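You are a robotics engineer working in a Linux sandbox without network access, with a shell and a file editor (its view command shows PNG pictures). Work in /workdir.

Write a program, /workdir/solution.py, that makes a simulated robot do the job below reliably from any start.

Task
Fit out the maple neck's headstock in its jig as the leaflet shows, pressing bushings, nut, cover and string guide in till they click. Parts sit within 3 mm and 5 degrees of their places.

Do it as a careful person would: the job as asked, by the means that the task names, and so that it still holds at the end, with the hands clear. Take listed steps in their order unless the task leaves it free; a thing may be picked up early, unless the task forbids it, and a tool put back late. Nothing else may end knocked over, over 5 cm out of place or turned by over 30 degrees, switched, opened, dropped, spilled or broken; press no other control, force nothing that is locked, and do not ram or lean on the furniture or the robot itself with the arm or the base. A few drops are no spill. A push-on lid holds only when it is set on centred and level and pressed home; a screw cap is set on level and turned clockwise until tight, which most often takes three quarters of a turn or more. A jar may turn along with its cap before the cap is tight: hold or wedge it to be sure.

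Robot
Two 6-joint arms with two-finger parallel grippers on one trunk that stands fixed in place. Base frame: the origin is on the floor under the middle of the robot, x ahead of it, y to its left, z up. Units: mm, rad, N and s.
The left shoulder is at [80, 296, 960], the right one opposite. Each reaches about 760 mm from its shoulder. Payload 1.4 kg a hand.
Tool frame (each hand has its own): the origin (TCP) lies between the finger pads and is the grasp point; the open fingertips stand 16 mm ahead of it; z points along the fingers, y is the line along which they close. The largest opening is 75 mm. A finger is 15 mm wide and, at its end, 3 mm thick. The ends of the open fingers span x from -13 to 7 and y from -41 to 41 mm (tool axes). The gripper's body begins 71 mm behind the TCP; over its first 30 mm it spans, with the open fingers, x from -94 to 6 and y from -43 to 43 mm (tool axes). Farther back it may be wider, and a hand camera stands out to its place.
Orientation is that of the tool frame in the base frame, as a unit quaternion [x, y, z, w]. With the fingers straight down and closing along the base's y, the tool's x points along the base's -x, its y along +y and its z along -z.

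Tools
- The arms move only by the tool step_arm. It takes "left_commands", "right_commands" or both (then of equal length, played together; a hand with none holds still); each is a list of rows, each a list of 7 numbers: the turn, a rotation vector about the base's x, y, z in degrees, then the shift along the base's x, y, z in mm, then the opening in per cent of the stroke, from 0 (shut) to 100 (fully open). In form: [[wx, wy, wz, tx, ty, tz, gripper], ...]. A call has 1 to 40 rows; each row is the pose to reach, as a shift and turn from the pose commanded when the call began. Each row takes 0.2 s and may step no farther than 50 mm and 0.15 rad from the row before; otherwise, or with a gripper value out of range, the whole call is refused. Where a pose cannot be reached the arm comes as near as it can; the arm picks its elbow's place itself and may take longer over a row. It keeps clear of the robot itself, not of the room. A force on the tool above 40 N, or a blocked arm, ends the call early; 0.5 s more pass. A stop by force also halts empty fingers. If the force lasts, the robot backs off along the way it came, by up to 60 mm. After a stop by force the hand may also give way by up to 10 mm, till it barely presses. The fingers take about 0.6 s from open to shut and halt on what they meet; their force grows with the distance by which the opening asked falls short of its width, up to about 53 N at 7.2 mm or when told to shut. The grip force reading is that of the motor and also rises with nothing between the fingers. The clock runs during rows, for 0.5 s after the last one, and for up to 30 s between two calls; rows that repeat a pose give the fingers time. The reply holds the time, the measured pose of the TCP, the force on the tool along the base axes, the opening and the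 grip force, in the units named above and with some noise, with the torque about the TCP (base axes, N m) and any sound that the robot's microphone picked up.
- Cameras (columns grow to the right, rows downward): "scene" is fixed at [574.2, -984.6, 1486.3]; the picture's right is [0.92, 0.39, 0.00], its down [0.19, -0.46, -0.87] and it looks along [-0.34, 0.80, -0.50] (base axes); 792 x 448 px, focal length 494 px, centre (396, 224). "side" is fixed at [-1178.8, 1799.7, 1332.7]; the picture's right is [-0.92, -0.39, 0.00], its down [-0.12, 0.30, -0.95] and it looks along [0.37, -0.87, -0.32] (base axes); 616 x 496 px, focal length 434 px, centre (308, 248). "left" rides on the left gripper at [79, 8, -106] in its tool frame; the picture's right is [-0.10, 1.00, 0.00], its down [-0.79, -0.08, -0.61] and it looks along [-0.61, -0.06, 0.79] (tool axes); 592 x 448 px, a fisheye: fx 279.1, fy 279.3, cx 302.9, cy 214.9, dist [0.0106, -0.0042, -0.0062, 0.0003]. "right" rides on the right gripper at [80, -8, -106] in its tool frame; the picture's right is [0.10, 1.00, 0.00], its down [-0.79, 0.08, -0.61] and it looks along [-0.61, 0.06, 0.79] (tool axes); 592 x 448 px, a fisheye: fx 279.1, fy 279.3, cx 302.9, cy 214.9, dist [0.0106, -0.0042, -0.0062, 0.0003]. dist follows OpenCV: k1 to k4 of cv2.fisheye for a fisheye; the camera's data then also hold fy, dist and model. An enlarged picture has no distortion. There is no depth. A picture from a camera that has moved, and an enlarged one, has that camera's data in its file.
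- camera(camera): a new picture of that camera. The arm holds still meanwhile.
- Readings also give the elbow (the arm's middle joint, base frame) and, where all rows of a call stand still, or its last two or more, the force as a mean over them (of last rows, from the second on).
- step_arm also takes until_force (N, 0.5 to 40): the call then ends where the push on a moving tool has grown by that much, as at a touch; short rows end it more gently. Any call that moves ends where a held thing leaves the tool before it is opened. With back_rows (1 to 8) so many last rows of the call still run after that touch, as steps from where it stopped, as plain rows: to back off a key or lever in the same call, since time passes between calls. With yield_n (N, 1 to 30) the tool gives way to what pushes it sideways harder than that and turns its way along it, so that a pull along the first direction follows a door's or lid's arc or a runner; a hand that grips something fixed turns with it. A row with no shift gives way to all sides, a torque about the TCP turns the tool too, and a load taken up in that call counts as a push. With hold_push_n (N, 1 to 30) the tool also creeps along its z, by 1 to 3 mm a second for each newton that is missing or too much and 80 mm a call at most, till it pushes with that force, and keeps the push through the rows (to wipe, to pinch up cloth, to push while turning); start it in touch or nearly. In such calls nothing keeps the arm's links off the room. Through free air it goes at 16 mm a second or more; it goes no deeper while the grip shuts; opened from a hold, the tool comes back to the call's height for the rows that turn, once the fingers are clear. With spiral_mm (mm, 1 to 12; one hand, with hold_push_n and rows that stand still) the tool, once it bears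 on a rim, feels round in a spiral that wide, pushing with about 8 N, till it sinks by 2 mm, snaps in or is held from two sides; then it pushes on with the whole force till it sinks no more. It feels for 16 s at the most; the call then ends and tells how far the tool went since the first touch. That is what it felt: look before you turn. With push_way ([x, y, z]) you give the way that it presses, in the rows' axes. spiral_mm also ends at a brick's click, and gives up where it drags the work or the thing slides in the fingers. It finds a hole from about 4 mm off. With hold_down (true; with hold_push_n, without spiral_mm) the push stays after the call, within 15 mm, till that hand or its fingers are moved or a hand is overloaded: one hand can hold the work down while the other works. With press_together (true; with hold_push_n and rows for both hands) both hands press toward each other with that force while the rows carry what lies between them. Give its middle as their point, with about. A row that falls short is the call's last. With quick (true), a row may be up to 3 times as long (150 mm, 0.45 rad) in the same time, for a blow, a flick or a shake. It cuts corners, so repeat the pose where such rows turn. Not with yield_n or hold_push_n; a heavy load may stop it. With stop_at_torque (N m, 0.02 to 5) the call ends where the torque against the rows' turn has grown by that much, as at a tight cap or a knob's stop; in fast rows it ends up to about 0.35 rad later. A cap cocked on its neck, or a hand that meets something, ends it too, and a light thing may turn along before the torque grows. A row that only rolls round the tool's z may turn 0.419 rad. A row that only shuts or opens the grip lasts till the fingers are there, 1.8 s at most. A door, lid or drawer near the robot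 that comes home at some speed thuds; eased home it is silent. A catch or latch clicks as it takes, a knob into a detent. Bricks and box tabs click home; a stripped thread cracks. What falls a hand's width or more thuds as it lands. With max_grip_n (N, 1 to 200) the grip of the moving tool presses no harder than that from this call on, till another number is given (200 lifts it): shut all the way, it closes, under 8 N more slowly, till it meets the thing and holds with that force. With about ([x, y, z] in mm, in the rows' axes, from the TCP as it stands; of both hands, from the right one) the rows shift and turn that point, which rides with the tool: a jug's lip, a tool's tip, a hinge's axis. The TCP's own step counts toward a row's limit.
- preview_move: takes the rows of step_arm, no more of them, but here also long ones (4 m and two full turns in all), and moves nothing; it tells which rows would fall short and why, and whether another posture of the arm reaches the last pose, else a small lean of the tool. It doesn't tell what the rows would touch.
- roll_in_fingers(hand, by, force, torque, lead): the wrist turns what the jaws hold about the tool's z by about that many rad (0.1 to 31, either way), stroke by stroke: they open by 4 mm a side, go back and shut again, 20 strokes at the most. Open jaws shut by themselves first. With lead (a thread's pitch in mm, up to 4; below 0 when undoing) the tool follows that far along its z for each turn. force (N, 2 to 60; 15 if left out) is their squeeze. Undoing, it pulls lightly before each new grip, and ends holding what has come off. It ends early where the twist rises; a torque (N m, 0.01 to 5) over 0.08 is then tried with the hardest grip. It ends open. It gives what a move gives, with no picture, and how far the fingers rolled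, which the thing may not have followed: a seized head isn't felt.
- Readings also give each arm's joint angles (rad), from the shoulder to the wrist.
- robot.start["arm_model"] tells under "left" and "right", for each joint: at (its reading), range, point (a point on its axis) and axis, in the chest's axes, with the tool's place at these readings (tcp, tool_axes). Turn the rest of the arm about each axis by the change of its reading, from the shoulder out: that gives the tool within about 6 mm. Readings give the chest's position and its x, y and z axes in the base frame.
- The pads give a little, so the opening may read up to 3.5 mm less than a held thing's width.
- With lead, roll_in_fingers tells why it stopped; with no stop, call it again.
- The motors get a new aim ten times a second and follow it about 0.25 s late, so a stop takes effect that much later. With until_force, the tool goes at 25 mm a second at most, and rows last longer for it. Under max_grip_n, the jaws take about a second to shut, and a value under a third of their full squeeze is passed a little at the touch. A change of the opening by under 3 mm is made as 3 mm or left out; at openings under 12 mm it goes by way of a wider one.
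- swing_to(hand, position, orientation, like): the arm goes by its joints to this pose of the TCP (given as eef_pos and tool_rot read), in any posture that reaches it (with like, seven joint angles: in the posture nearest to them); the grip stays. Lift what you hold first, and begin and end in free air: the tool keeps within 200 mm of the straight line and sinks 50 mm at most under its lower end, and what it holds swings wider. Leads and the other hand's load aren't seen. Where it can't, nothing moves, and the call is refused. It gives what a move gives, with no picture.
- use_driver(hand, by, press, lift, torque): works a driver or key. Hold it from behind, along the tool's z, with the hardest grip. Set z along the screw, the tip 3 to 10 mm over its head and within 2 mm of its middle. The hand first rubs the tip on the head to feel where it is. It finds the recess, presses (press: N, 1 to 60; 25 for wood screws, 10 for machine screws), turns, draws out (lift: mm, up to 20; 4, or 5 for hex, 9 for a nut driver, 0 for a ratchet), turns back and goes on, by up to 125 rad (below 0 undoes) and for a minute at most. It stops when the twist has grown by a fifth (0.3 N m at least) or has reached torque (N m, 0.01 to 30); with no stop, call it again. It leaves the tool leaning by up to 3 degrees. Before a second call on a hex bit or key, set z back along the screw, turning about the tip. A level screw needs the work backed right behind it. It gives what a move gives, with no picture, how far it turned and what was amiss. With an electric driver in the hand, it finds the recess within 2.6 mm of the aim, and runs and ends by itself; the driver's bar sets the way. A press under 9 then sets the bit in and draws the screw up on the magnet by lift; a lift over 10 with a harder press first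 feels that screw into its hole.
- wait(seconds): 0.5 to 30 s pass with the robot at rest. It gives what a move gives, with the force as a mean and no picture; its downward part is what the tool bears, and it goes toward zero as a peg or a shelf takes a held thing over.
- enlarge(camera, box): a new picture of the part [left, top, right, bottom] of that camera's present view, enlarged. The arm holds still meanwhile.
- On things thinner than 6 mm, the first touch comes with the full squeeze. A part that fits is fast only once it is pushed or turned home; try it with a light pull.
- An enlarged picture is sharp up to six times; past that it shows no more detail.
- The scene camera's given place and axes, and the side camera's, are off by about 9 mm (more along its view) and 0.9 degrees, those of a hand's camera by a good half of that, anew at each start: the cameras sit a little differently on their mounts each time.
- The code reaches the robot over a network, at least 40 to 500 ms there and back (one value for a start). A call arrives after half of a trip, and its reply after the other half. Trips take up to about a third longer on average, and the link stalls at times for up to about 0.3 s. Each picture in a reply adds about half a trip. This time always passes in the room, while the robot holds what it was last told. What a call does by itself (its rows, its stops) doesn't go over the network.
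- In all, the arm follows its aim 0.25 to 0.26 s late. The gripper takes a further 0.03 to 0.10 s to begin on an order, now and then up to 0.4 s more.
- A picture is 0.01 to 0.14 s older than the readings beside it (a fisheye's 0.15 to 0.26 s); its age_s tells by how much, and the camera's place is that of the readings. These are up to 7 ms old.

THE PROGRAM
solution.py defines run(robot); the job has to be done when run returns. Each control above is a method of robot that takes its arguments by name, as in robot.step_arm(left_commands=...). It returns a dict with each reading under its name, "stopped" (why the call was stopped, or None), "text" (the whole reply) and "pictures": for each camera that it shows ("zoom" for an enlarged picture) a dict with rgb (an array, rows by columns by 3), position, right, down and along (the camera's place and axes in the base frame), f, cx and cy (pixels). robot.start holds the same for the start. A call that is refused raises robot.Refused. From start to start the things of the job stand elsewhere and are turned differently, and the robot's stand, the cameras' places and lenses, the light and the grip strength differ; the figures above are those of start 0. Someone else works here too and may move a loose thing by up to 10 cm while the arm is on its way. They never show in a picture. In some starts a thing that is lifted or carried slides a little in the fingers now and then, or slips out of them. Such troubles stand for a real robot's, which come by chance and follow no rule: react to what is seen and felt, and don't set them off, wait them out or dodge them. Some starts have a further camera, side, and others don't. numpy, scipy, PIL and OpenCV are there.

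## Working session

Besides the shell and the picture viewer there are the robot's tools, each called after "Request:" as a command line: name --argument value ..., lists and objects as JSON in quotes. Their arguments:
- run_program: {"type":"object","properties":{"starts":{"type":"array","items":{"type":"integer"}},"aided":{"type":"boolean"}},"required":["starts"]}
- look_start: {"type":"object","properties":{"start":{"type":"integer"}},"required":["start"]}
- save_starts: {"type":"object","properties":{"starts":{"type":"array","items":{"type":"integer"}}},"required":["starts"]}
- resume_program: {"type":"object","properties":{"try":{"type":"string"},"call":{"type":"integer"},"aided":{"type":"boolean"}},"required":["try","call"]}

Start 0 reads:
time_s: 0.0
left_eef_pos: [347.3, 240.8, 1007.5]
left_tool_rot: [0.001, 1.0, -0.004, 0.012]
left_contact_force: [0.5, 0.1, 0.6]
left_moment: [-0.02, -0.03, -0.02]
left_width: 74.9
left_grasp_force: 0.0
left_joint angles: [0.175, 0.229, 0.0, 1.456, 1.431, 1.566, 0.173]
left_elbow: [138.9, 286.0, 1217.1]
right_eef_pos: [291.6, -410.6, 969.8]
right_tool_rot: [0.002, 1.0, 0.004, -0.005]
right_contact_force: [-0.2, 0.3, 0.0]
right_moment: [-0.02, 0.01, -0.01]
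right_width: 74.9
right_grasp_force: 0.1
right_joint angles: [-0.384, 0.105, 0.0, 1.758, 1.29, 1.569, -0.38]
right_elbow: [103.8, -317.9, 1223.0]
chest position: [0.1, 0.1, 960.2]
chest axes: [[1.0, 0.0004, 0.0], [-0.0004, 1.0, 0.0], [0.0, 0.0, 1.0]]
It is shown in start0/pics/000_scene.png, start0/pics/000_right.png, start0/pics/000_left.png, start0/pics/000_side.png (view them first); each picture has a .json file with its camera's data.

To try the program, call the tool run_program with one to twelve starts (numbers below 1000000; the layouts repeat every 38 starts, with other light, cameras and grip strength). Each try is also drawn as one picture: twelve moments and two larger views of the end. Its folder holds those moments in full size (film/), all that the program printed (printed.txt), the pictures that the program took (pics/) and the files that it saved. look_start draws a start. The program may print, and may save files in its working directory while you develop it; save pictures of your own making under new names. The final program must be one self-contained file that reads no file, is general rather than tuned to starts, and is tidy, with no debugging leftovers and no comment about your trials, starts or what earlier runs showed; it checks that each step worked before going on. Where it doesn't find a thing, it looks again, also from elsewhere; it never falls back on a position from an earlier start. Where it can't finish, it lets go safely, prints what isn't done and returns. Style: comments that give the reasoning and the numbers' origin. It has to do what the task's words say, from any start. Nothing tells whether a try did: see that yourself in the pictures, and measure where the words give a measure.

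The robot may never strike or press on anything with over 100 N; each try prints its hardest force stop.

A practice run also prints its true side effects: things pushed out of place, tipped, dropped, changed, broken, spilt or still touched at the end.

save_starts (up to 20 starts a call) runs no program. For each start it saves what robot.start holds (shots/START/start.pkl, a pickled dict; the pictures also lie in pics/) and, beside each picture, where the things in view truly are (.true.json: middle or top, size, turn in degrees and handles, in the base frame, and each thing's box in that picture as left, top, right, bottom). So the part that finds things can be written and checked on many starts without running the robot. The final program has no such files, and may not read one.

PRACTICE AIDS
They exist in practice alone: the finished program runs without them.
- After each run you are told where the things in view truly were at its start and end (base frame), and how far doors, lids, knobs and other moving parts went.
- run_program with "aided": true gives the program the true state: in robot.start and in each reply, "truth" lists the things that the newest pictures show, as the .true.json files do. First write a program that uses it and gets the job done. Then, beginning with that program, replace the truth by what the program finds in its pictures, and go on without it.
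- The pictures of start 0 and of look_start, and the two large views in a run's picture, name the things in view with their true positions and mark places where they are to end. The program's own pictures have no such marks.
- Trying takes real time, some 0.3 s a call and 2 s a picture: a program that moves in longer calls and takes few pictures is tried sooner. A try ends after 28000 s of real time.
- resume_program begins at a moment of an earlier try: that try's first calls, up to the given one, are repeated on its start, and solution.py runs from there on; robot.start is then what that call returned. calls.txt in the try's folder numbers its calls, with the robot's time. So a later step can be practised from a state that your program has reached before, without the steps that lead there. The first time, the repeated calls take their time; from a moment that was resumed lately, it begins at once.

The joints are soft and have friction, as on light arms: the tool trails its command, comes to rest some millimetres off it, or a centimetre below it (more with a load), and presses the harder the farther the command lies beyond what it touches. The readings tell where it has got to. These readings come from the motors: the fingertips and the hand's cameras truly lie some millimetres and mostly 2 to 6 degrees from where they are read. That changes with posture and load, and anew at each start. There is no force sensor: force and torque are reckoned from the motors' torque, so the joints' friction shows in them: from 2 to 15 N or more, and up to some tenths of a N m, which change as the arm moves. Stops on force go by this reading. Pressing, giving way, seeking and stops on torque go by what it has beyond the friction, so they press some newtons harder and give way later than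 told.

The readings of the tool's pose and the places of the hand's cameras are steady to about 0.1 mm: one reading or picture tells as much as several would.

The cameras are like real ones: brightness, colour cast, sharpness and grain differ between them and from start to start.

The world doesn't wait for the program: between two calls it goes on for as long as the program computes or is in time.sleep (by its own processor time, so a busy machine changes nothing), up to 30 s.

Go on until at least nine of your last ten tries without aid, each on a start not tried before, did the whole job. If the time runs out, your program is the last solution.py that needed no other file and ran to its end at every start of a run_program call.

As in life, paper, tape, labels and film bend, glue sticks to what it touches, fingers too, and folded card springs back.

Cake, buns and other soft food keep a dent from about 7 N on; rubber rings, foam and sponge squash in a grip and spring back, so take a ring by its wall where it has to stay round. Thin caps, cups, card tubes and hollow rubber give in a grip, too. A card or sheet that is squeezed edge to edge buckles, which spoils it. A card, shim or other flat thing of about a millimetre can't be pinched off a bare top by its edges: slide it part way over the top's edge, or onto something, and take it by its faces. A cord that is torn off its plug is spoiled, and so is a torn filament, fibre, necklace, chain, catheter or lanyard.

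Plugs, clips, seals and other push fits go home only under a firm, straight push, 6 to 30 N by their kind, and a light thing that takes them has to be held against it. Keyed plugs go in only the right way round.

```bash
cd /workdir; ls -laR . | head -50; cat start0/pics/*.json; nproc; free -g; python3 -V; pip list 2>/dev/null
```

```text
.:
total 16
drwxr-xr-x  4 agent agent 4096 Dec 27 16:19 .
drwxr-xr-x 22 root  root  4096 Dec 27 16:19 ..
drwxr-xr-x  2 agent agent 4096 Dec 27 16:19 pics
drwxr-xr-x  3 agent agent 4096 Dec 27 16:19 start0

./pics:
total 8
drwxr-xr-x 2 agent agent 4096 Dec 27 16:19 .
drwxr-xr-x 4 agent agent 4096 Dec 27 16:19 ..

./start0:
total 12
drwxr-xr-x 3 agent agent 4096 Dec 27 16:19 .
drwxr-xr-x 4 agent agent 4096 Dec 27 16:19 ..
drwxr-xr-x 2 agent agent 4096 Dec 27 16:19 pics

./start0/pics:
total 1868
drwxr-xr-x 2 agent agent   4096 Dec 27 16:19 .
drwxr-xr-x 3 agent agent   4096 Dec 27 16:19 ..
-rw-r--r-- 1 agent agent    274 Jan  1  1970 000_left.json
-rw-r--r-- 1 agent agent 386979 Jan  1  1970 000_left.png
-rw-r--r-- 1 agent agent    274 Jan  1  1970 000_right.json
-rw-r--r-- 1 agent agent 402411 Jan  1  1970 000_right.png
-rw-r--r-- 1 agent agent    195 Jan  1  1970 000_scene.json
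-rw-r--r-- 1 agent agent 624897 Jan  1  1970 000_scene.png
-rw-r--r-- 1 agent agent    198 Jan  1  1970 000_side.json
-rw-r--r-- 1 agent agent 462986 Jan  1  1970 000_side.png
{"position": [264.9, 250.6, 1113.1], "right": [0.0998, 0.995, -0.0074], "down": [0.7713, -0.0726, 0.6322], "along": [0.6285, -0.0689, -0.7747], "f": 279.1, "cx": 302.9, "cy": 214.9, "fy": 279.3, "dist": [0.0106, -0.0042, -0.0062, 0.0003], "model": "fisheye", "age_s": 0.181}{"position": [211.4, -419.5, 1076.4], "right": [-0.0933, 0.9957, 0.0069], "down": [0.7928, 0.0702, 0.6053], "along": [0.6022, 0.0619, -0.7959], "f": 279.1, "cx": 302.9, "cy": 214.9, "fy": 279.3, "dist": [0.0106, -0.0042, -0.0062, 0.0003], "model": "fisheye", "age_s": 0.179}{"position": [574.2, -984.6, 1486.3], "right": [0.9217, 0.3879, 0.0], "down": [0.1939, -0.4608, -0.8661], "along": [-0.336, 0.7982, -0.4999], "f": 493.5, "cx": 396.0, "cy": 224.0, "age_s": 0.023}{"position": [-1178.8, 1799.7, 1332.7], "right": [-0.9224, -0.3864, 0.0], "down": [-0.124, 0.296, -0.9471], "along": [0.3659, -0.8736, -0.3209], "f": 434.0, "cx": 308.0, "cy": 248.0, "age_s": 0.023}2
               total        used        free      shared  buff/cache   available
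Mem:               3           0           3           0           0           3
Swap:              0           0           0
Python 3.13.15
```

View /workdir/start0/pics/000_scene.png

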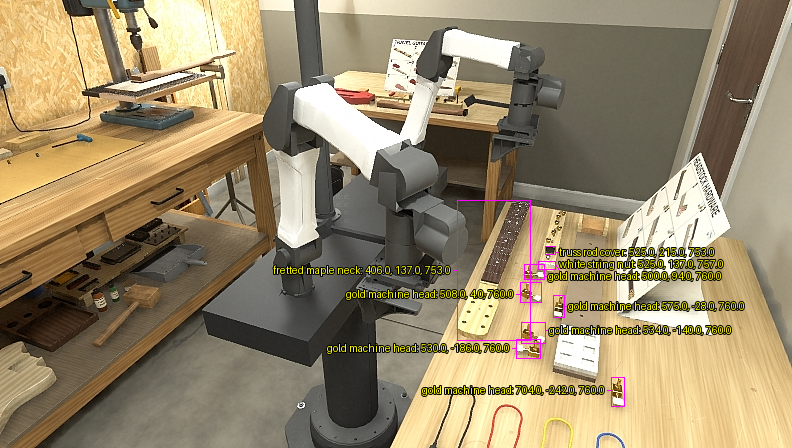

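View /workdir/start0/pics/000_right.png

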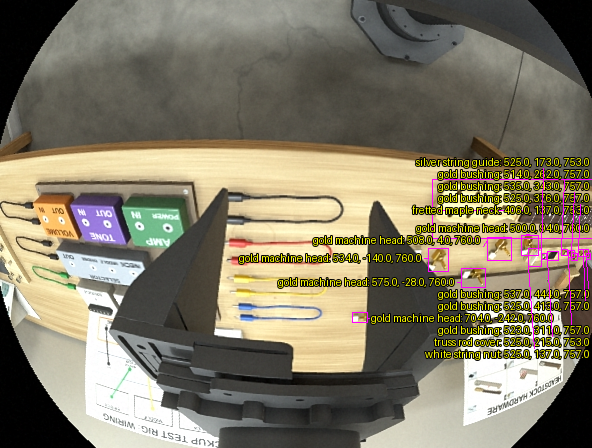

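View /workdir/start0/pics/000_left.png

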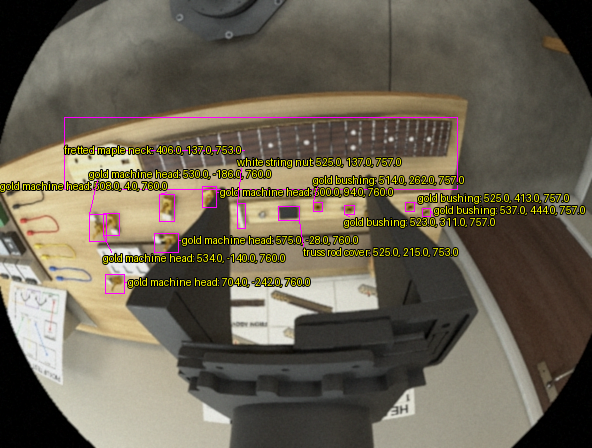

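View /workdir/start0/pics/000_side.png

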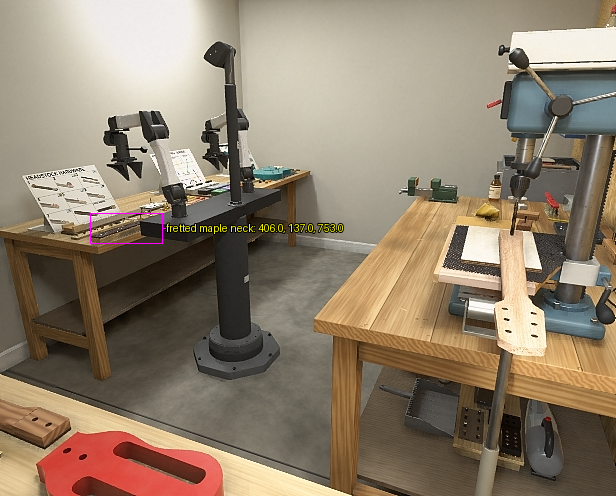

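Request:
save_starts --starts '[0,1,2,3,4,5,6,7,8,9,10,11,12,13,14,15,16,17,18,19]'

```text
shots/0: start.pkl, pics/000_scene.true.json, pics/000_right.true.json, pics/000_left.true.json, pics/000_side.true.json
shots/1: start.pkl, pics/000_scene.true.json, pics/000_right.true.json, pics/000_left.true.json, pics/000_side.true.json
shots/2: start.pkl, pics/000_scene.true.json, pics/000_right.true.json, pics/000_left.true.json, pics/000_side.true.json
shots/3: start.pkl, pics/000_scene.true.json, pics/000_right.true.json, pics/000_left.true.json, pics/000_side.true.json
shots/4: start.pkl, pics/000_scene.true.json, pics/000_right.true.json, pics/000_left.true.json, pics/000_side.true.json
shots/5: start.pkl, pics/000_scene.true.json, pics/000_right.true.json, pics/000_left.true.json, pics/000_side.true.json
shots/6: start.pkl, pics/000_scene.true.json, pics/000_right.true.json, pics/000_left.true.json, pics/000_side.true.json
shots/7: start.pkl, pics/000_scene.true.json, pics/000_right.true.json, pics/000_left.true.json, pics/000_side.true.json
shots/8: start.pkl, pics/000_scene.true.json, pics/000_right.true.json, pics/000_left.true.json, pics/000_side.true.json
shots/9: start.pkl, pics/000_scene.true.json, pics/000_right.true.json, pics/000_left.true.json, pics/000_side.true.json
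shots/10: start.pkl, pics/000_scene.true.json, pics/000_right.true.json, pics/000_left.true.json, pics/000_side.true.json
shots/11: start.pkl, pics/000_scene.true.json, pics/000_right.true.json, pics/000_left.true.json, pics/000_side.true.json
shots/12: start.pkl, pics/000_scene.true.json, pics/000_right.true.json, pics/000_left.true.json, pics/000_side.true.json
shots/13: start.pkl, pics/000_scene.true.json, pics/000_right.true.json, pics/000_left.true.json, pics/000_side.true.json
shots/14: start.pkl, pics/000_scene.true.json, pics/000_right.true.json, pics/000_left.true.json, pics/000_side.true.json
shots/15: start.pkl, pics/000_scene.true.json, pics/000_right.true.json, pics/000_left.true.json, pics/000_side.true.json
shots/16: start.pkl, pics/000_scene.true.json, pics/000_right.true.json, pics/000_left.true.json, pics/000_side.true.json
shots/17: start.pkl, pics/000_scene.true.json, pics/000_right.true.json, pics/000_left.true.json, pics/000_side.true.json
shots/18: start.pkl, pics/000_scene.true.json, pics/000_right.true.json, pics/000_left.true.json, pics/000_side.true.json
shots/19: start.pkl, pics/000_scene.true.json, pics/000_right.true.json, pics/000_left.true.json, pics/000_side.true.json
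```

Request:
look_start --start 1

```text
time_s: 0.0
left_eef_pos: [310.2, 131.0, 971.8]
left_tool_rot: [0.0, 1.0, 0.0, 0.008]
left_contact_force: [0.0, 0.9, 0.4]
left_moment: [0.04, 0.0, 0.0]
left_width: 74.9
left_grasp_force: 0.1
left_joint angles: [0.525, 0.243, 0.0, 1.581, 1.302, 1.578, 0.525]
left_elbow: [131.8, 258.1, 1216.0]
right_eef_pos: [299.0, -147.8, 971.3]
right_tool_rot: [-0.001, 1.0, 0.009, 0.003]
right_contact_force: [0.4, -0.9, 0.4]
right_moment: [0.0, 0.01, -0.03]
right_width: 74.9
right_grasp_force: 0.1
right_joint angles: [0.485, 0.175, 0.0, 1.669, 1.286, 1.557, 0.483]
right_elbow: [118.1, -269.1, 1220.1]
chest position: [0.1, 0.0, 960.1]
chest axes: [[1.0, 0.0004, 0.0], [-0.0004, 1.0, 0.0], [0.0, 0.0, 1.0]]
pictures: runs/002_start1/pics/000_scene.png, runs/002_start1/pics/000_right.png, runs/002_start1/pics/000_left.png, runs/002_start1/pics/000_side.png
```

```bash
cd /workdir; ls shots/0/pics; cat shots/0/pics/000_left.true.json; echo; cat shots/0/pics/000_scene.true.json; python3 -c "
import pickle
s=pickle.load(open('shots/0/start.pkl','rb'))
for k,v in s.items():
    if k=='pictures':
        for c,p in v.items(): print(c,{a:(b if a!='rgb' else b.shape) for a,b in p.items()})
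    else: print(k,repr(v))
"; python3 -c "import cv2,scipy,numpy;print(cv2.__version__,scipy.__version__,numpy.__version__)"; python3 -c "import sklearn" ; python3 -c "import torch"; python3 -c "import matplotlib"; which gcc g++
```

```text
000_left.json
000_left.png
000_left.true.json
000_right.json
000_right.png
000_right.true.json
000_scene.json
000_scene.png
000_scene.true.json
000_side.json
000_side.png
000_side.true.json
{"time_s": 0.0, "things": [{"name": "fretted maple neck", "centre": [406.0, 137.0, 753.0], "size": [646.0, 72.0, 27.0], "yaw": -90.0, "tilt": 0, "foot_top_z": [740.0, 767.0], "box": [64, 117, 457, 189]}, {"name": "gold machine head", "centre": [500.0, 94.0, 760.0], "size": [18.0, 48.0, 40.0], "yaw": -75.0, "tilt": 0, "foot_top_z": [740.0, 780.0], "box": [202, 186, 216, 207]}, {"name": "gold machine head", "centre": [508.0, 4.0, 760.0], "size": [18.0, 48.0, 40.0], "yaw": -113.0, "tilt": 0, "foot_top_z": [740.0, 780.0], "box": [159, 194, 174, 221]}, {"name": "gold machine head", "centre": [575.0, -28.0, 760.0], "size": [18.0, 48.0, 40.0], "yaw": 179.0, "tilt": 0, "foot_top_z": [740.0, 780.0], "box": [154, 233, 178, 252]}, {"name": "gold machine head", "centre": [534.0, -140.0, 760.0], "size": [18.0, 48.0, 40.0], "yaw": -105.0, "tilt": 0, "foot_top_z": [740.0, 780.0], "box": [103, 213, 119, 235]}, {"name": "gold machine head", "centre": [704.0, -242.0, 760.0], "size": [18.0, 48.0, 40.0], "yaw": -175.0, "tilt": 0, "foot_top_z": [740.0, 780.0], "box": [105, 274, 124, 293]}, {"name": "gold machine head", "centre": [530.0, -186.0, 760.0], "size": [18.0, 48.0, 40.0], "yaw": 97.0, "tilt": 0, "foot_top_z": [740.0, 780.0], "box": [89, 214, 106, 241]}, {"name": "gold bushing", "centre": [537.0, 444.0, 757.0], "size": [14.0, 14.0, 11.0], "yaw": -85.0, "tilt":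 0, "foot_top_z": [752.0, 763.0], "box": [422, 208, 430, 216]}, {"name": "gold bushing", "centre": [525.0, 413.0, 757.0], "size": [14.0, 14.0, 11.0], "yaw": -90.0, "tilt": 0, "foot_top_z": [752.0, 763.0], "box": [405, 202, 414, 211]}, {"name": "gold bushing", "centre": [525.0, 376.0, 757.0], "size": [14.0, 14.0, 11.0], "yaw": -90.0, "tilt": 0, "foot_top_z": [752.0, 763.0]}, {"name": "gold bushing", "centre": [535.0, 343.0, 757.0], "size": [14.0, 14.0, 11.0], "yaw": -84.0, "tilt": 0, "foot_top_z": [752.0, 763.0]}, {"name": "gold bushing", "centre": [523.0, 311.0, 757.0], "size": [14.0, 14.0, 11.0], "yaw": -77.0, "tilt": 0, "foot_top_z": [752.0, 763.0], "box": [344, 205, 354, 214]}, {"name": "gold bushing", "centre": [514.0, 262.0, 757.0], "size": [14.0, 14.0, 11.0], "yaw": -92.0, "tilt": 0, "foot_top_z": [752.0, 763.0], "box": [313, 202, 322, 211]}, {"name": "truss rod cover", "centre": [525.0, 215.0, 753.0], "size": [30.0, 24.0, 11.0], "yaw": -90.0, "tilt": 0, "foot_top_z": [748.0, 759.0], "box": [278, 206, 299, 220]}, {"name": "silver string guide", "centre": [525.0, 173.0, 753.0], "size": [12.0, 12.0, 19.0], "yaw": -90.0, "tilt": 0, "foot_top_z": [744.0, 763.0]}, {"name": "white string nut", "centre": [525.0, 137.0, 757.0], "size": [6.0, 43.0, 11.0], "yaw": -90.0, "tilt": 0, "foot_top_z": [752.0, 763.0], "box": [237, 203, 245, 228]}]}
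{"time_s": 0.0, "things": [{"name": "fretted maple neck", "centre": [406.0, 137.0, 753.0], "size": [646.0, 72.0, 27.0], "yaw": -90.0, "tilt": 0, "foot_top_z": [740.0, 767.0], "box": [457, 200, 530, 340]}, {"name": "gold machine head", "centre": [500.0, 94.0, 760.0], "size": [18.0, 48.0, 40.0], "yaw": -75.0, "tilt": 0, "foot_top_z": [740.0, 780.0], "box": [524, 264, 544, 279]}, {"name": "gold machine head", "centre": [508.0, 4.0, 760.0], "size": [18.0, 48.0, 40.0], "yaw": -113.0, "tilt": 0, "foot_top_z": [740.0, 780.0], "box": [520, 282, 541, 302]}, {"name": "gold machine head", "centre": [575.0, -28.0, 760.0], "size": [18.0, 48.0, 40.0], "yaw": 179.0, "tilt": 0, "foot_top_z": [740.0, 780.0], "box": [553, 295, 564, 317]}, {"name": "gold machine head", "centre": [534.0, -140.0, 760.0], "size": [18.0, 48.0, 40.0], "yaw": -105.0, "tilt": 0, "foot_top_z": [740.0, 780.0], "box": [521, 322, 545, 343]}, {"name": "gold machine head", "centre": [704.0, -242.0, 760.0], "size": [18.0, 48.0, 40.0], "yaw": -175.0, "tilt": 0, "foot_top_z": [740.0, 780.0], "box": [611, 377, 624, 406]}, {"name": "gold machine head", "centre": [530.0, -186.0, 760.0], "size": [18.0, 48.0, 40.0], "yaw": 97.0, "tilt": 0, "foot_top_z": [740.0, 780.0], "box": [516, 339, 540, 358]}, {"name": "gold bushing", "centre": [537.0, 444.0, 757.0], "size": [14.0, 14.0, 11.0], "yaw": -85.0, "tilt": 0, "foot_top_z": [752.0, 763.0]}, {"name": "gold bushing", "centre": [525.0, 413.0, 757.0], "size": [14.0, 14.0, 11.0], "yaw": -90.0, "tilt": 0, "foot_top_z": [752.0, 763.0]}, {"name": "gold bushing", "centre": [525.0, 376.0, 757.0], "size": [14.0, 14.0, 11.0], "yaw": -90.0, "tilt": 0, "foot_top_z": [752.0, 763.0]}, {"name": "gold bushing", "centre": [535.0, 343.0, 757.0], "size": [14.0, 14.0, 11.0], "yaw": -84.0, "tilt": 0, "foot_top_z":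 [752.0, 763.0]}, {"name": "gold bushing", "centre": [523.0, 311.0, 757.0], "size": [14.0, 14.0, 11.0], "yaw": -77.0, "tilt": 0, "foot_top_z": [752.0, 763.0]}, {"name": "gold bushing", "centre": [514.0, 262.0, 757.0], "size": [14.0, 14.0, 11.0], "yaw": -92.0, "tilt": 0, "foot_top_z": [752.0, 763.0]}, {"name": "truss rod cover", "centre": [525.0, 215.0, 753.0], "size": [30.0, 24.0, 11.0], "yaw": -90.0, "tilt": 0, "foot_top_z": [748.0, 759.0], "box": [545, 246, 555, 254]}, {"name": "silver string guide", "centre": [525.0, 173.0, 753.0], "size": [12.0, 12.0, 19.0], "yaw": -90.0, "tilt": 0, "foot_top_z": [744.0, 763.0]}, {"name": "white string nut", "centre": [525.0, 137.0, 757.0], "size": [6.0, 43.0, 11.0], "yaw": -90.0, "tilt": 0, "foot_top_z": [752.0, 763.0], "box": [538, 261, 555, 269]}]}stopped None
text 'time_s: 0.0\nleft_eef_pos: [347.3, 240.8, 1007.5]\nleft_tool_rot: [0.001, 1.0, -0.004, 0.012]\nleft_contact_force: [0.5, 0.1, 0.6]\nleft_moment: [-0.02, -0.03, -0.02]\nleft_width: 74.9\nleft_grasp_force: 0.0\nleft_joint angles: [0.175, 0.229, 0.0, 1.456, 1.431, 1.566, 0.173]\nleft_elbow: [138.9, 286.0, 1217.1]\nright_eef_pos: [291.6, -410.6, 969.8]\nright_tool_rot: [0.002, 1.0, 0.004, -0.005]\nright_contact_force: [-0.2, 0.3, 0.0]\nright_moment: [-0.02, 0.01, -0.01]\nright_width: 74.9\nright_grasp_force: 0.1\nright_joint angles: [-0.384, 0.105, 0.0, 1.758, 1.29, 1.569, -0.38]\nright_elbow: [103.8, -317.9, 1223.0]\nchest position: [0.1, 0.1, 960.2]\nchest axes: [[1.0, 0.0004, 0.0], [-0.0004, 1.0, 0.0], [0.0, 0.0, 1.0]]'
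time_s 0.0
left_eef_pos [347.3, 240.8, 1007.5]
left_tool_rot [0.001, 1.0, -0.004, 0.012]
left_contact_force [0.5, 0.1, 0.6]
left_moment [-0.02, -0.03, -0.02]
left_width 74.9
left_grasp_force 0.0
left_joint angles [0.175, 0.229, 0.0, 1.456, 1.431, 1.566, 0.173]
left_elbow [138.9, 286.0, 1217.1]
right_eef_pos [291.6, -410.6, 969.8]
right_tool_rot [0.002, 1.0, 0.004, -0.005]
right_contact_force [-0.2, 0.3, 0.0]
right_moment [-0.02, 0.01, -0.01]
right_width 74.9
right_grasp_force 0.1
right_joint angles [-0.384, 0.105, 0.0, 1.758, 1.29, 1.569, -0.38]
right_elbow [103.8, -317.9, 1223.0]
chest position [0.1, 0.1, 960.2]
chest axes [[1.0, 0.0004, 0.0], [-0.0004, 1.0, 0.0], [0.0, 0.0, 1.0]]
scene {'position': array([ 574.2, -984.6, 1486.3]), 'right': array([0.9217, 0.3879, 0.    ]), 'down': array([ 0.1939, -0.4608, -0.8661]), 'along': array([-0.336 ,  0.7982, -0.4999]), 'f': 493.5, 'cx': 396.0, 'cy': 224.0, 'age_s': 0.023, 'rgb': (448, 792, 3)}
right {'position': array([ 211.4, -419.5, 1076.4]), 'right': array([-0.0933,  0.9957,  0.0069]), 'down': array([0.7928, 0.0702, 0.6053]), 'along': array([ 0.6022,  0.0619, -0.7959]), 'f': 279.1, 'cx': 302.9, 'cy': 214.9, 'fy': 279.3, 'dist': array([ 0.0106, -0.0042, -0.0062,  0.0003]), 'model': 'fisheye', 'age_s': 0.179, 'rgb': (448, 592, 3)}
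left {'position': array([ 264.9,  250.6, 1113.1]), 'right': array([ 0.0998,  0.995 , -0.0074]), 'down': array([ 0.7713, -0.0726,  0.6322]), 'along': array([ 0.6285, -0.0689, -0.7747]), 'f': 279.1, 'cx': 302.9, 'cy': 214.9, 'fy': 279.3, 'dist': array([ 0.0106, -0.0042, -0.0062,  0.0003]), 'model': 'fisheye', 'age_s': 0.181, 'rgb': (448, 592, 3)}
side {'position': array([-1178.8,  1799.7,  1332.7]), 'right': array([-0.9224, -0.3864,  0.    ]), 'down': array([-0.124 ,  0.296 , -0.9471]), 'along': array([ 0.3659, -0.8736, -0.3209]), 'f': 434.0, 'cx': 308.0, 'cy': 248.0, 'age_s': 0.023, 'rgb': (496, 616, 3)}
arm_model {'left': {'at': [0.17471, 0.22951, 0.0, 1.4556, 1.43117, 1.56556, 0.17226], 'range': [[-2.58309, 3.01942], [-1.53589, 2.05949], [0.0, 0.0], [0.03491, 3.05433], [-1.53589, 1.53589], [0.03491, 3.10669], [-2.05949, 2.05949]], 'point': [[60.0, 300.0, -40.9], [79.7, 296.5, 0.0], [79.7, 296.5, 0.0], [138.8, 286.1, 257.1], [385.3, 242.6, 288.7], [426.0, 235.4, 215.8], [388.0, 241.9, 179.5]], 'axis': [[0.0, 0.0, -1.0], [0.1738, 0.9848, 0.0], [0.0, 0.0, 0.0], [0.1738, 0.9848, 0.0], [0.1738, 0.9848, 0.0], [0.9845, -0.1738, 0.0253], [-0.024, 0.0095, 0.9997]], 'slides': [False, False, False, False, False, False, False], 'tcp': [347.1, 240.8, 47.5], 'tool_axes': [[-0.9997, 0.0024, -0.024], [0.0026, 1.0, -0.0094], [0.024, -0.0095, -0.9997]]}, 'right': {'at': [-0.38432, 0.10542, 0.0, 1.75772, 1.29032, 1.56835, -0.38031], 'range': [[-2.58309, 3.01942], [-1.53589, 2.05949], [0.0, 0.0], [0.03491, 3.05433], [-1.53589, 1.53589], [0.03491, 3.10669], [-2.05949, 2.05949]], 'point': [[60.0, -300.0, -40.9], [78.6, -307.5, 0.0], [78.6, -307.5, 0.0], [104.3, -317.9, 262.5], [337.8, -412.3, 249.4], [373.6, -426.8, 174.9], [336.6, -411.8, 140.1]], 'axis': [[0.0, 0.0, 1.0], [0.375, 0.927, 0.0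], [0.0, 0.0, 0.0], [0.375, 0.927, 0.0], [0.375, 0.927, 0.0], [-0.927, 0.3749, 0.0118], [-0.0101, 0.0067, -0.9999]], 'slides': [False, False, False, False, False, False, False], 'tcp': [291.3, -410.8, 9.6], 'tool_axes': [[-0.9999, 0.004, 0.0101], [0.0041, 1.0, 0.0066], [-0.0101, 0.0067, -0.9999]]}}
4.12.0 1.16.1 2.3.5Traceback (most recent call last):
  File "<string>", line 1, in <module>
    import sklearn
ModuleNotFoundError: No module named 'sklearn'
Traceback (most recent call last):
  File "<string>", line 1, in <module>
    import torch
ModuleNotFoundError: No module named 'torch'
Traceback (most recent call last):
  File "<string>", line 1, in <module>
    import matplotlib
ModuleNotFoundError: No module named 'matplotlib'
which: no gcc in (/usr/local/sbin:/usr/local/bin:/usr/sbin:/usr/bin:/sbin:/bin)
which: no g++ in (/usr/local/sbin:/usr/local/bin:/usr/sbin:/usr/bin:/sbin:/bin)
```

View /workdir/runs/002_start1/pics/000_scene.png

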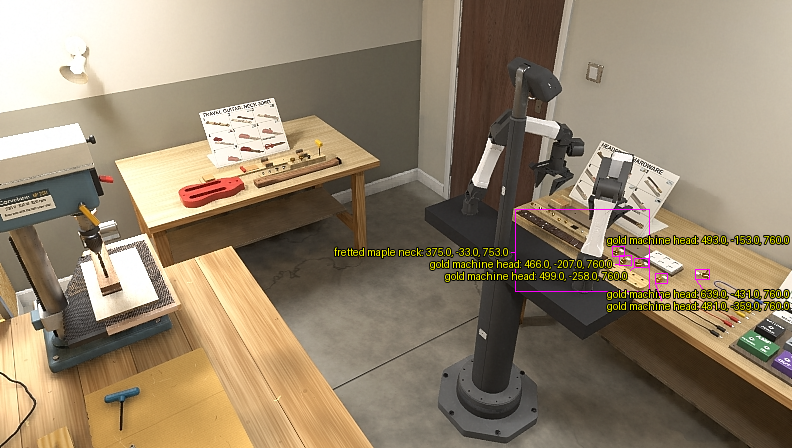

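```bash
cd /workdir; cat > solution.py <<'EOF'
import numpy as np
from scipy.spatial.transform import Rotation as R
def run(robot):
    r=robot.enlarge(camera='scene',box=[610,140,750,320])
    print(r['text'])
    r=robot.enlarge(camera='scene',box=[450,190,640,400])
    r=robot.enlarge(camera='side',box=[10,155,130,245])
    # tool tilted so camera looks ahead
    def q(tilt,yaw=0):
        return list((R.from_euler('z',yaw,degrees=True)*R.from_euler('y',-tilt,degrees=True)*R.from_quat([0,1,0,0])).as_quat())
    r=robot.swing_to(hand='left',position=[480,150,950],orientation=q(10))
    print(r['text'])
    r=robot.camera(camera='left')
    r=robot.swing_to(hand='left',position=[480,150,1000],orientation=q(45))
    print(r['text'])
    r=robot.camera(camera='left')
    r=robot.enlarge(camera='left',box=[200,60,400,220])
    r=robot.swing_to(hand='left',position=[560,100,900],orientation=q(-25))
    print(r['text'])
    r=robot.camera(camera='left')
EOF
```

```text
(no output)
```

Request:
run_program --starts '[0]' --aided true

```text
start 0: the program crashed; ended at 3 s after 9 calls; force stops 0; side effects: none; picture: runs/003_start0/film.png
truly, at the start (base frame, mm): fretted maple neck middle [406.0, 137.0, 753.0], turned -90.0 degrees; gold machine head middle [500.0, 94.0, 760.0], turned -75.0 degrees; gold machine head middle [508.0, 4.0, 760.0], turned -113.0 degrees; gold machine head middle [575.0, -28.0, 760.0], turned 179.0 degrees; gold machine head middle [534.0, -140.0, 760.0], turned -105.0 degrees; gold machine head middle [704.0, -242.0, 760.0], turned -175.0 degrees; gold machine head middle [530.0, -186.0, 760.0], turned 97.0 degrees; gold bushing middle [537.0, 444.0, 757.0], turned -85.0 degrees; gold bushing middle [525.0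, 413.0, 757.0], turned -90.0 degrees; gold bushing middle [525.0, 376.0, 757.0], turned -90.0 degrees; gold bushing middle [535.0, 343.0, 757.0], turned -84.0 degrees; gold bushing middle [523.0, 311.0, 757.0], turned -77.0 degrees; gold bushing middle [514.0, 262.0, 757.0], turned -92.0 degrees; truss rod cover middle [525.0, 215.0, 753.0], turned -90.0 degrees; silver string guide middle [525.0, 173.0, 753.0], turned -90.0 degrees; white string nut middle [525.0, 137.0, 757.0], turned -90.0 degrees
truly, at the end (base frame, mm): fretted maple neck middle [406.0, 137.0, 753.0], turned -90.0 degrees; gold machine head middle [500.0, 94.0, 760.0], turned -75.0 degrees; gold machine head middle [508.0, 4.0, 760.0], turned -113.0 degrees; gold machine head middle [575.0, -28.0, 760.0], turned 179.0 degrees; gold machine head middle [534.0, -140.0, 760.0], turned -105.0 degrees; gold machine head middle [704.0, -242.0, 760.0], turned -175.0 degrees; gold machine head middle [530.0, -186.0, 760.0], turned 97.0 degrees; gold bushing middle [537.0, 444.0, 757.0], turned -85.0 degrees; gold bushing middle [525.0, 413.0, 757.0], turned -90.0 degrees; gold bushing middle [525.0, 376.0, 757.0], turned -90.0 degrees; gold bushing middle [535.0, 343.0, 757.0], turned -84.0 degrees; gold bushing middle [523.0, 311.0, 757.0], turned -77.0 degrees; gold bushing middle [514.0, 262.0, 757.0], turned -92.0 degrees; truss rod cover middle [525.0, 215.0, 753.0], turned -90.0 degrees; silver string guide middle [525.0, 173.0, 753.0], turned -90.0 degrees; white string nut middle [525.0, 137.0, 757.0], turned -90.0 degrees
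2.49 times; it has an f, cx and cy of its own
time_s: 1.5
left_eef_pos: [478.9, 151.3, 948.3]
left_tool_rot: [-0.001, 0.996, -0.004, 0.085]
left_contact_force: [-1.0, 0.7, -2.0]
left_moment: [0.04, -0.01, 0.01]
left_width: 74.9
left_grasp_force: 0.1
left_joint angles: [0.326, 0.735, 0.0, 0.93, 1.314, 1.616, 0.323]
left_elbow: [247.1, 237.0, 1156.0]
right_eef_pos: [291.4, -410.8, 969.7]
right_tool_rot: [0.002, 1.0, 0.004, -0.005]
right_contact_force: [-0.4, 0.4, -0.7]
right_moment: [0.01, -0.03, -0.02]
right_width: 74.9
right_grasp_force: 0.0
right_joint angles: [-0.384, 0.105, 0.0, 1.758, 1.29, 1.569, -0.38]
right_elbow: [103.8, -317.9, 1223.0]
chest position: [0.1, 0.1, 960.2]
chest axes: [[1.0, -0.0001, 0.0], [0.0001, 1.0, 0.0], [0.0, 0.0, 1.0]]
time_s: 2.9
left_eef_pos: [481.5, 148.8, 996.8]
left_tool_rot: [-0.002, 0.926, -0.002, 0.377]
left_contact_force: [8.4, -3.2, 2.4]
left_moment: [-0.1, 0.14, -0.02]
left_width: 74.9
left_grasp_force: 0.0
left_joint angles: [0.421, 0.183, 0.0, 1.698, 0.531, 1.857, 0.314]
left_elbow: [122.2, 271.9, 1220.0]
right_eef_pos: [291.5, -410.5, 969.8]
right_tool_rot: [0.002, 1.0, 0.004, -0.005]
right_contact_force: [-1.2, 0.7, 0.4]
right_moment: [0.0, 0.04, 0.02]
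right_width: 74.9
right_grasp_force: 0.0
right_joint angles: [-0.384, 0.105, 0.0, 1.758, 1.29, 1.569, -0.38]
right_elbow: [103.8, -317.9, 1223.0]
chest position: [0.1, 0.1, 960.2]
chest axes: [[1.0, 0.0, 0.0], [0.0, 1.0, 0.0], [0.0, 0.0, 1.0]]
Traceback (most recent call last):
  File "solution.py", line 18, in run
    r=robot.swing_to(hand='left',position=[560,100,900],orientation=q(-25))
Refused: it found no way there; nothing moved
```

```bash
cd /workdir; ls -R runs/003_start0; cat runs/003_start0/calls.txt; head -30 runs/003_start0/printed.txt
```

```text
runs/003_start0:
calls.txt
film
film.png
pics
printed.txt
solution.py

runs/003_start0/film:
00_0s.png
01_0s.png
02_0s.png
03_0s.png
04_0s.png
05_0s.png
06_3s.png
07_3s.png
08_3s.png
09_3s.png
10_3s.png
11_3s.png

runs/003_start0/pics:
000_left.json
000_left.png
000_right.json
000_right.png
000_scene.json
000_scene.png
000_side.json
000_side.png
001_zoom.json
001_zoom.png
002_zoom.json
002_zoom.png
003_zoom.json
003_zoom.png
005_left.json
005_left.png
007_left.json
007_left.png
008_zoom.json
008_zoom.png
1 0.1 s enlarge
2 0.2 s enlarge
3 0.3 s enlarge
4 1.5 s swing_to
5 1.6 s camera
6 2.9 s swing_to
7 3.0 s camera
8 3.1 s enlarge
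2.49 times; it has an f, cx and cy of its own
time_s: 1.5
left_eef_pos: [478.9, 151.3, 948.3]
left_tool_rot: [-0.001, 0.996, -0.004, 0.085]
left_contact_force: [-1.0, 0.7, -2.0]
left_moment: [0.04, -0.01, 0.01]
left_width: 74.9
left_grasp_force: 0.1
left_joint angles: [0.326, 0.735, 0.0, 0.93, 1.314, 1.616, 0.323]
left_elbow: [247.1, 237.0, 1156.0]
right_eef_pos: [291.4, -410.8, 969.7]
right_tool_rot: [0.002, 1.0, 0.004, -0.005]
right_contact_force: [-0.4, 0.4, -0.7]
right_moment: [0.01, -0.03, -0.02]
right_width: 74.9
right_grasp_force: 0.0
right_joint angles: [-0.384, 0.105, 0.0, 1.758, 1.29, 1.569, -0.38]
right_elbow: [103.8, -317.9, 1223.0]
chest position: [0.1, 0.1, 960.2]
chest axes: [[1.0, -0.0001, 0.0], [0.0001, 1.0, 0.0], [0.0, 0.0, 1.0]]
time_s: 2.9
left_eef_pos: [481.5, 148.8, 996.8]
left_tool_rot: [-0.002, 0.926, -0.002, 0.377]
left_contact_force: [8.4, -3.2, 2.4]
left_moment: [-0.1, 0.14, -0.02]
left_width: 74.9
left_grasp_force: 0.0
left_joint angles: [0.421, 0.183, 0.0, 1.698, 0.531, 1.857, 0.314]
left_elbow: [122.2, 271.9, 1220.0]
right_eef_pos: [291.5, -410.5, 969.8]
```

View /workdir/runs/003_start0/film.png

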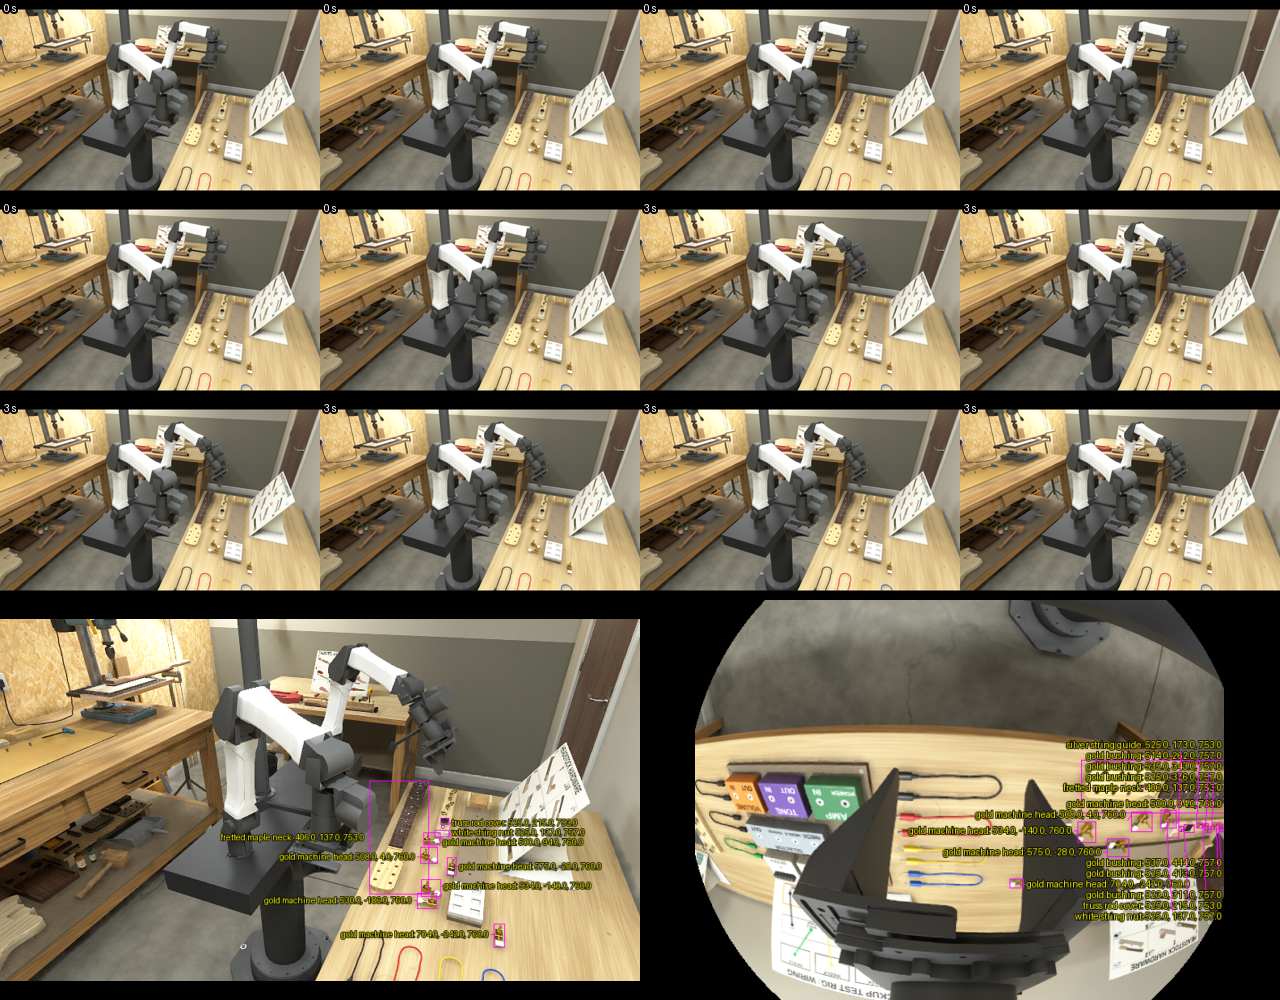

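View /workdir/runs/003_start0/pics/001_zoom.png

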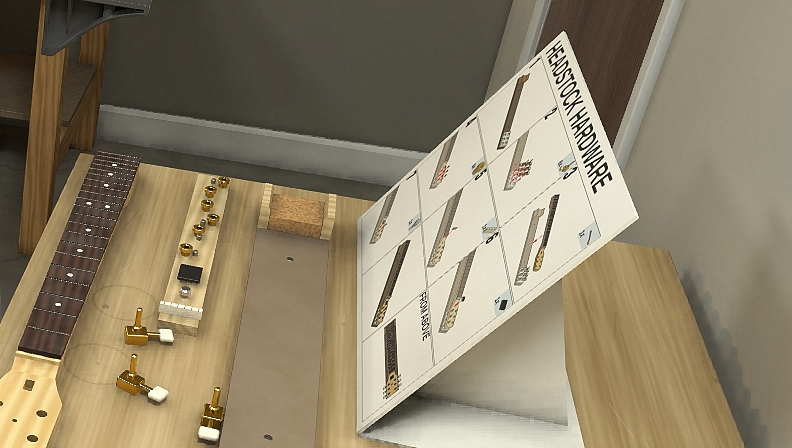

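View /workdir/runs/003_start0/pics/002_zoom.png

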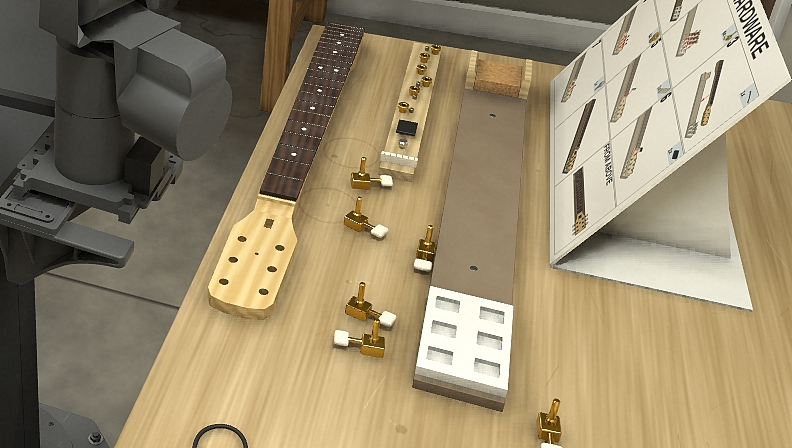

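View /workdir/runs/003_start0/pics/003_zoom.png

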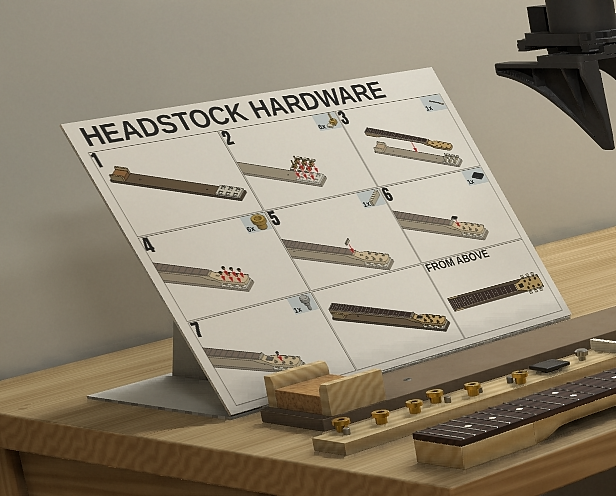

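View /workdir/runs/003_start0/pics/005_left.png

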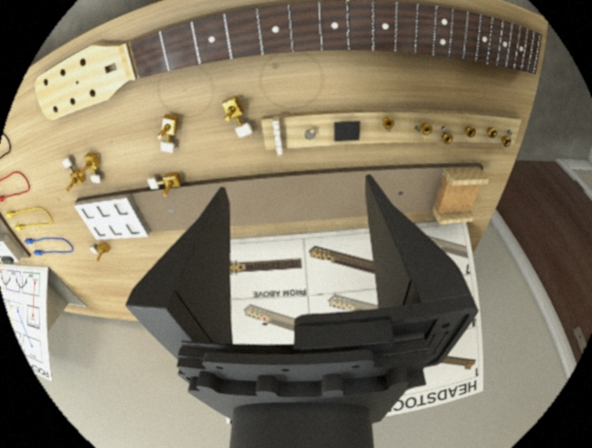

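View /workdir/runs/003_start0/pics/008_zoom.png

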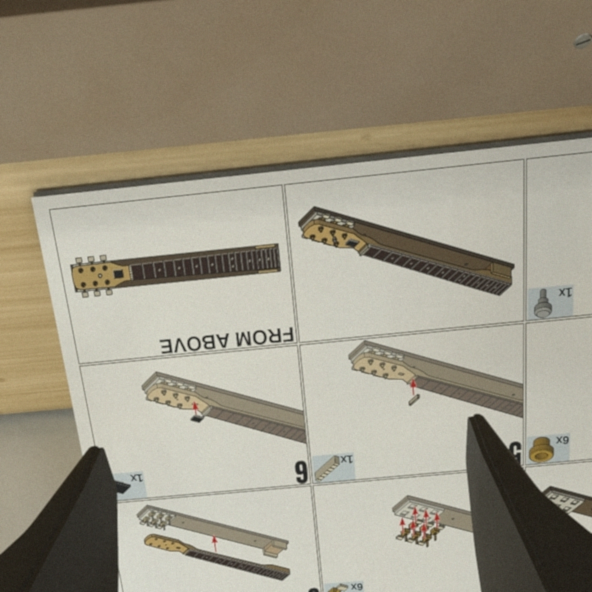

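```bash
cd /workdir; cat > solution.py <<'EOF'
import numpy as np
from scipy.spatial.transform import Rotation as R
def run(robot):
    def q(tilt,yaw=0):
        return list((R.from_euler('z',yaw,degrees=True)*R.from_euler('y',-tilt,degrees=True)*R.from_quat([0,1,0,0])).as_quat())
    r=robot.swing_to(hand='left',position=[540,190,1080],orientation=q(70))
    r=robot.camera(camera='left')
    for y in (20,100,180):
        for x in (200,290,380):
            r=robot.enlarge(camera='left',box=[x,y,x+100,y+100])
    print(r['text'])
    print(r['pictures']['zoom'].keys())
    print(r['truth'])
EOF
```

```text
(no output)
```

Request:
run_program --starts '[0]' --aided true

```text
start 0: the program ran to its end; ended at 2 s after 11 calls; force stops 0; side effects: none; picture: runs/004_start0/film.png
truly, at the start (base frame, mm): fretted maple neck middle [406.0, 137.0, 753.0], turned -90.0 degrees; gold machine head middle [500.0, 94.0, 760.0], turned -75.0 degrees; gold machine head middle [508.0, 4.0, 760.0], turned -113.0 degrees; gold machine head middle [575.0, -28.0, 760.0], turned 179.0 degrees; gold machine head middle [534.0, -140.0, 760.0], turned -105.0 degrees; gold machine head middle [704.0, -242.0, 760.0], turned -175.0 degrees; gold machine head middle [530.0, -186.0, 760.0], turned 97.0 degrees; gold bushing middle [537.0, 444.0, 757.0], turned -85.0 degrees; gold bushing middle [525.0, 413.0, 757.0], turned -90.0 degrees; gold bushing middle [525.0, 376.0, 757.0], turned -90.0 degrees; gold bushing middle [535.0, 343.0, 757.0], turned -84.0 degrees; gold bushing middle [523.0, 311.0, 757.0], turned -77.0 degrees; gold bushing middle [514.0, 262.0, 757.0], turned -92.0 degrees; truss rod cover middle [525.0, 215.0, 753.0], turned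 -90.0 degrees; silver string guide middle [525.0, 173.0, 753.0], turned -90.0 degrees; white string nut middle [525.0, 137.0, 757.0], turned -90.0 degrees
truly, at the end (base frame, mm): fretted maple neck middle [406.0, 137.0, 753.0], turned -90.0 degrees; gold machine head middle [500.0, 94.0, 760.0], turned -75.0 degrees; gold machine head middle [508.0, 4.0, 760.0], turned -113.0 degrees; gold machine head middle [575.0, -28.0, 760.0], turned 179.0 degrees; gold machine head middle [534.0, -140.0, 760.0], turned -105.0 degrees; gold machine head middle [704.0, -242.0, 760.0], turned -175.0 degrees; gold machine head middle [530.0, -186.0, 760.0], turned 97.0 degrees; gold bushing middle [537.0, 444.0, 757.0], turned -85.0 degrees; gold bushing middle [525.0, 413.0, 757.0], turned -90.0 degrees; gold bushing middle [525.0, 376.0, 757.0], turned -90.0 degrees; gold bushing middle [535.0, 343.0, 757.0], turned -84.0 degrees; gold bushing middle [523.0, 311.0, 757.0], turned -77.0 degrees; gold bushing middle [514.0, 262.0, 757.0], turned -92.0 degrees; truss rod cover middle [525.0, 215.0, 753.0], turned -90.0 degrees; silver string guide middle [525.0, 173.0, 753.0], turned -90.0 degrees; white string nut middle [525.0, 137.0, 757.0], turned -90.0 degrees
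4.55 times; it has an f, cx and cy of its own
dict_keys(['position', 'right', 'down', 'along', 'f', 'cx', 'cy', 'age_s', 'rgb'])
[{'name': 'fretted maple neck', 'centre': [406.0, 137.0, 753.0], 'size': [646.0, 72.0, 27.0], 'yaw': -90.0, 'tilt': 0, 'foot_top_z': [740.0, 767.0]}, {'name': 'gold machine head', 'centre': [500.0, 94.0, 760.0], 'size': [18.0, 48.0, 40.0], 'yaw': -75.0, 'tilt': 0, 'foot_top_z': [740.0, 780.0]}, {'name': 'gold machine head', 'centre': [508.0, 4.0, 760.0], 'size': [18.0, 48.0, 40.0], 'yaw': -113.0, 'tilt': 0, 'foot_top_z': [740.0, 780.0]}, {'name': 'gold machine head', 'centre': [575.0, -28.0, 760.0], 'size': [18.0, 48.0, 40.0], 'yaw': 179.0, 'tilt': 0, 'foot_top_z': [740.0, 780.0]}, {'name': 'gold machine head', 'centre': [534.0, -140.0, 760.0], 'size': [18.0, 48.0, 40.0], 'yaw': -105.0, 'tilt': 0, 'foot_top_z': [740.0, 780.0]}, {'name': 'gold machine head', 'centre': [704.0, -242.0, 760.0], 'size': [18.0, 48.0, 40.0], 'yaw': -175.0, 'tilt': 0, 'foot_top_z': [740.0, 780.0]}, {'name': 'gold machine head', 'centre': [530.0, -186.0, 760.0], 'size': [18.0, 48.0, 40.0], 'yaw': 97.0, 'tilt': 0, 'foot_top_z': [740.0, 780.0]}, {'name': 'gold bushing', 'centre': [537.0, 444.0, 757.0], 'size': [14.0, 14.0, 11.0], 'yaw': -85.0, 'tilt': 0, 'foot_top_z': [752.0, 763.0]}, {'name': 'gold bushing', 'centre': [525.0, 413.0, 757.0], 'size': [14.0, 14.0, 11.0], 'yaw': -90.0, 'tilt': 0, 'foot_top_z': [752.0, 763.0]}, {'name': 'gold bushing', 'centre': [525.0, 376.0, 757.0], 'size': [14.0, 14.0, 11.0], 'yaw': -90.0, 'tilt': 0, 'foot_top_z': [752.0, 763.0]}, {'name': 'gold bushing', 'centre': [535.0, 343.0, 757.0], 'size': [14.0, 14.0, 11.0], 'yaw': -84.0, 'tilt': 0, 'foot_top_z': [752.0, 763.0]}, {'name': 'gold bushing', 'centre': [523.0, 311.0, 757.0], 'size': [14.0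, 14.0, 11.0], 'yaw': -77.0, 'tilt': 0, 'foot_top_z': [752.0, 763.0]}, {'name': 'gold bushing', 'centre': [514.0, 262.0, 757.0], 'size': [14.0, 14.0, 11.0], 'yaw': -92.0, 'tilt': 0, 'foot_top_z': [752.0, 763.0]}, {'name': 'truss rod cover', 'centre': [525.0, 215.0, 753.0], 'size': [30.0, 24.0, 11.0], 'yaw': -90.0, 'tilt': 0, 'foot_top_z': [748.0, 759.0]}, {'name': 'silver string guide', 'centre': [525.0, 173.0, 753.0], 'size': [12.0, 12.0, 19.0], 'yaw': -90.0, 'tilt': 0, 'foot_top_z': [744.0, 763.0]}, {'name': 'white string nut', 'centre': [525.0, 137.0, 757.0], 'size': [6.0, 43.0, 11.0], 'yaw': -90.0, 'tilt': 0, 'foot_top_z': [752.0, 763.0]}]
```

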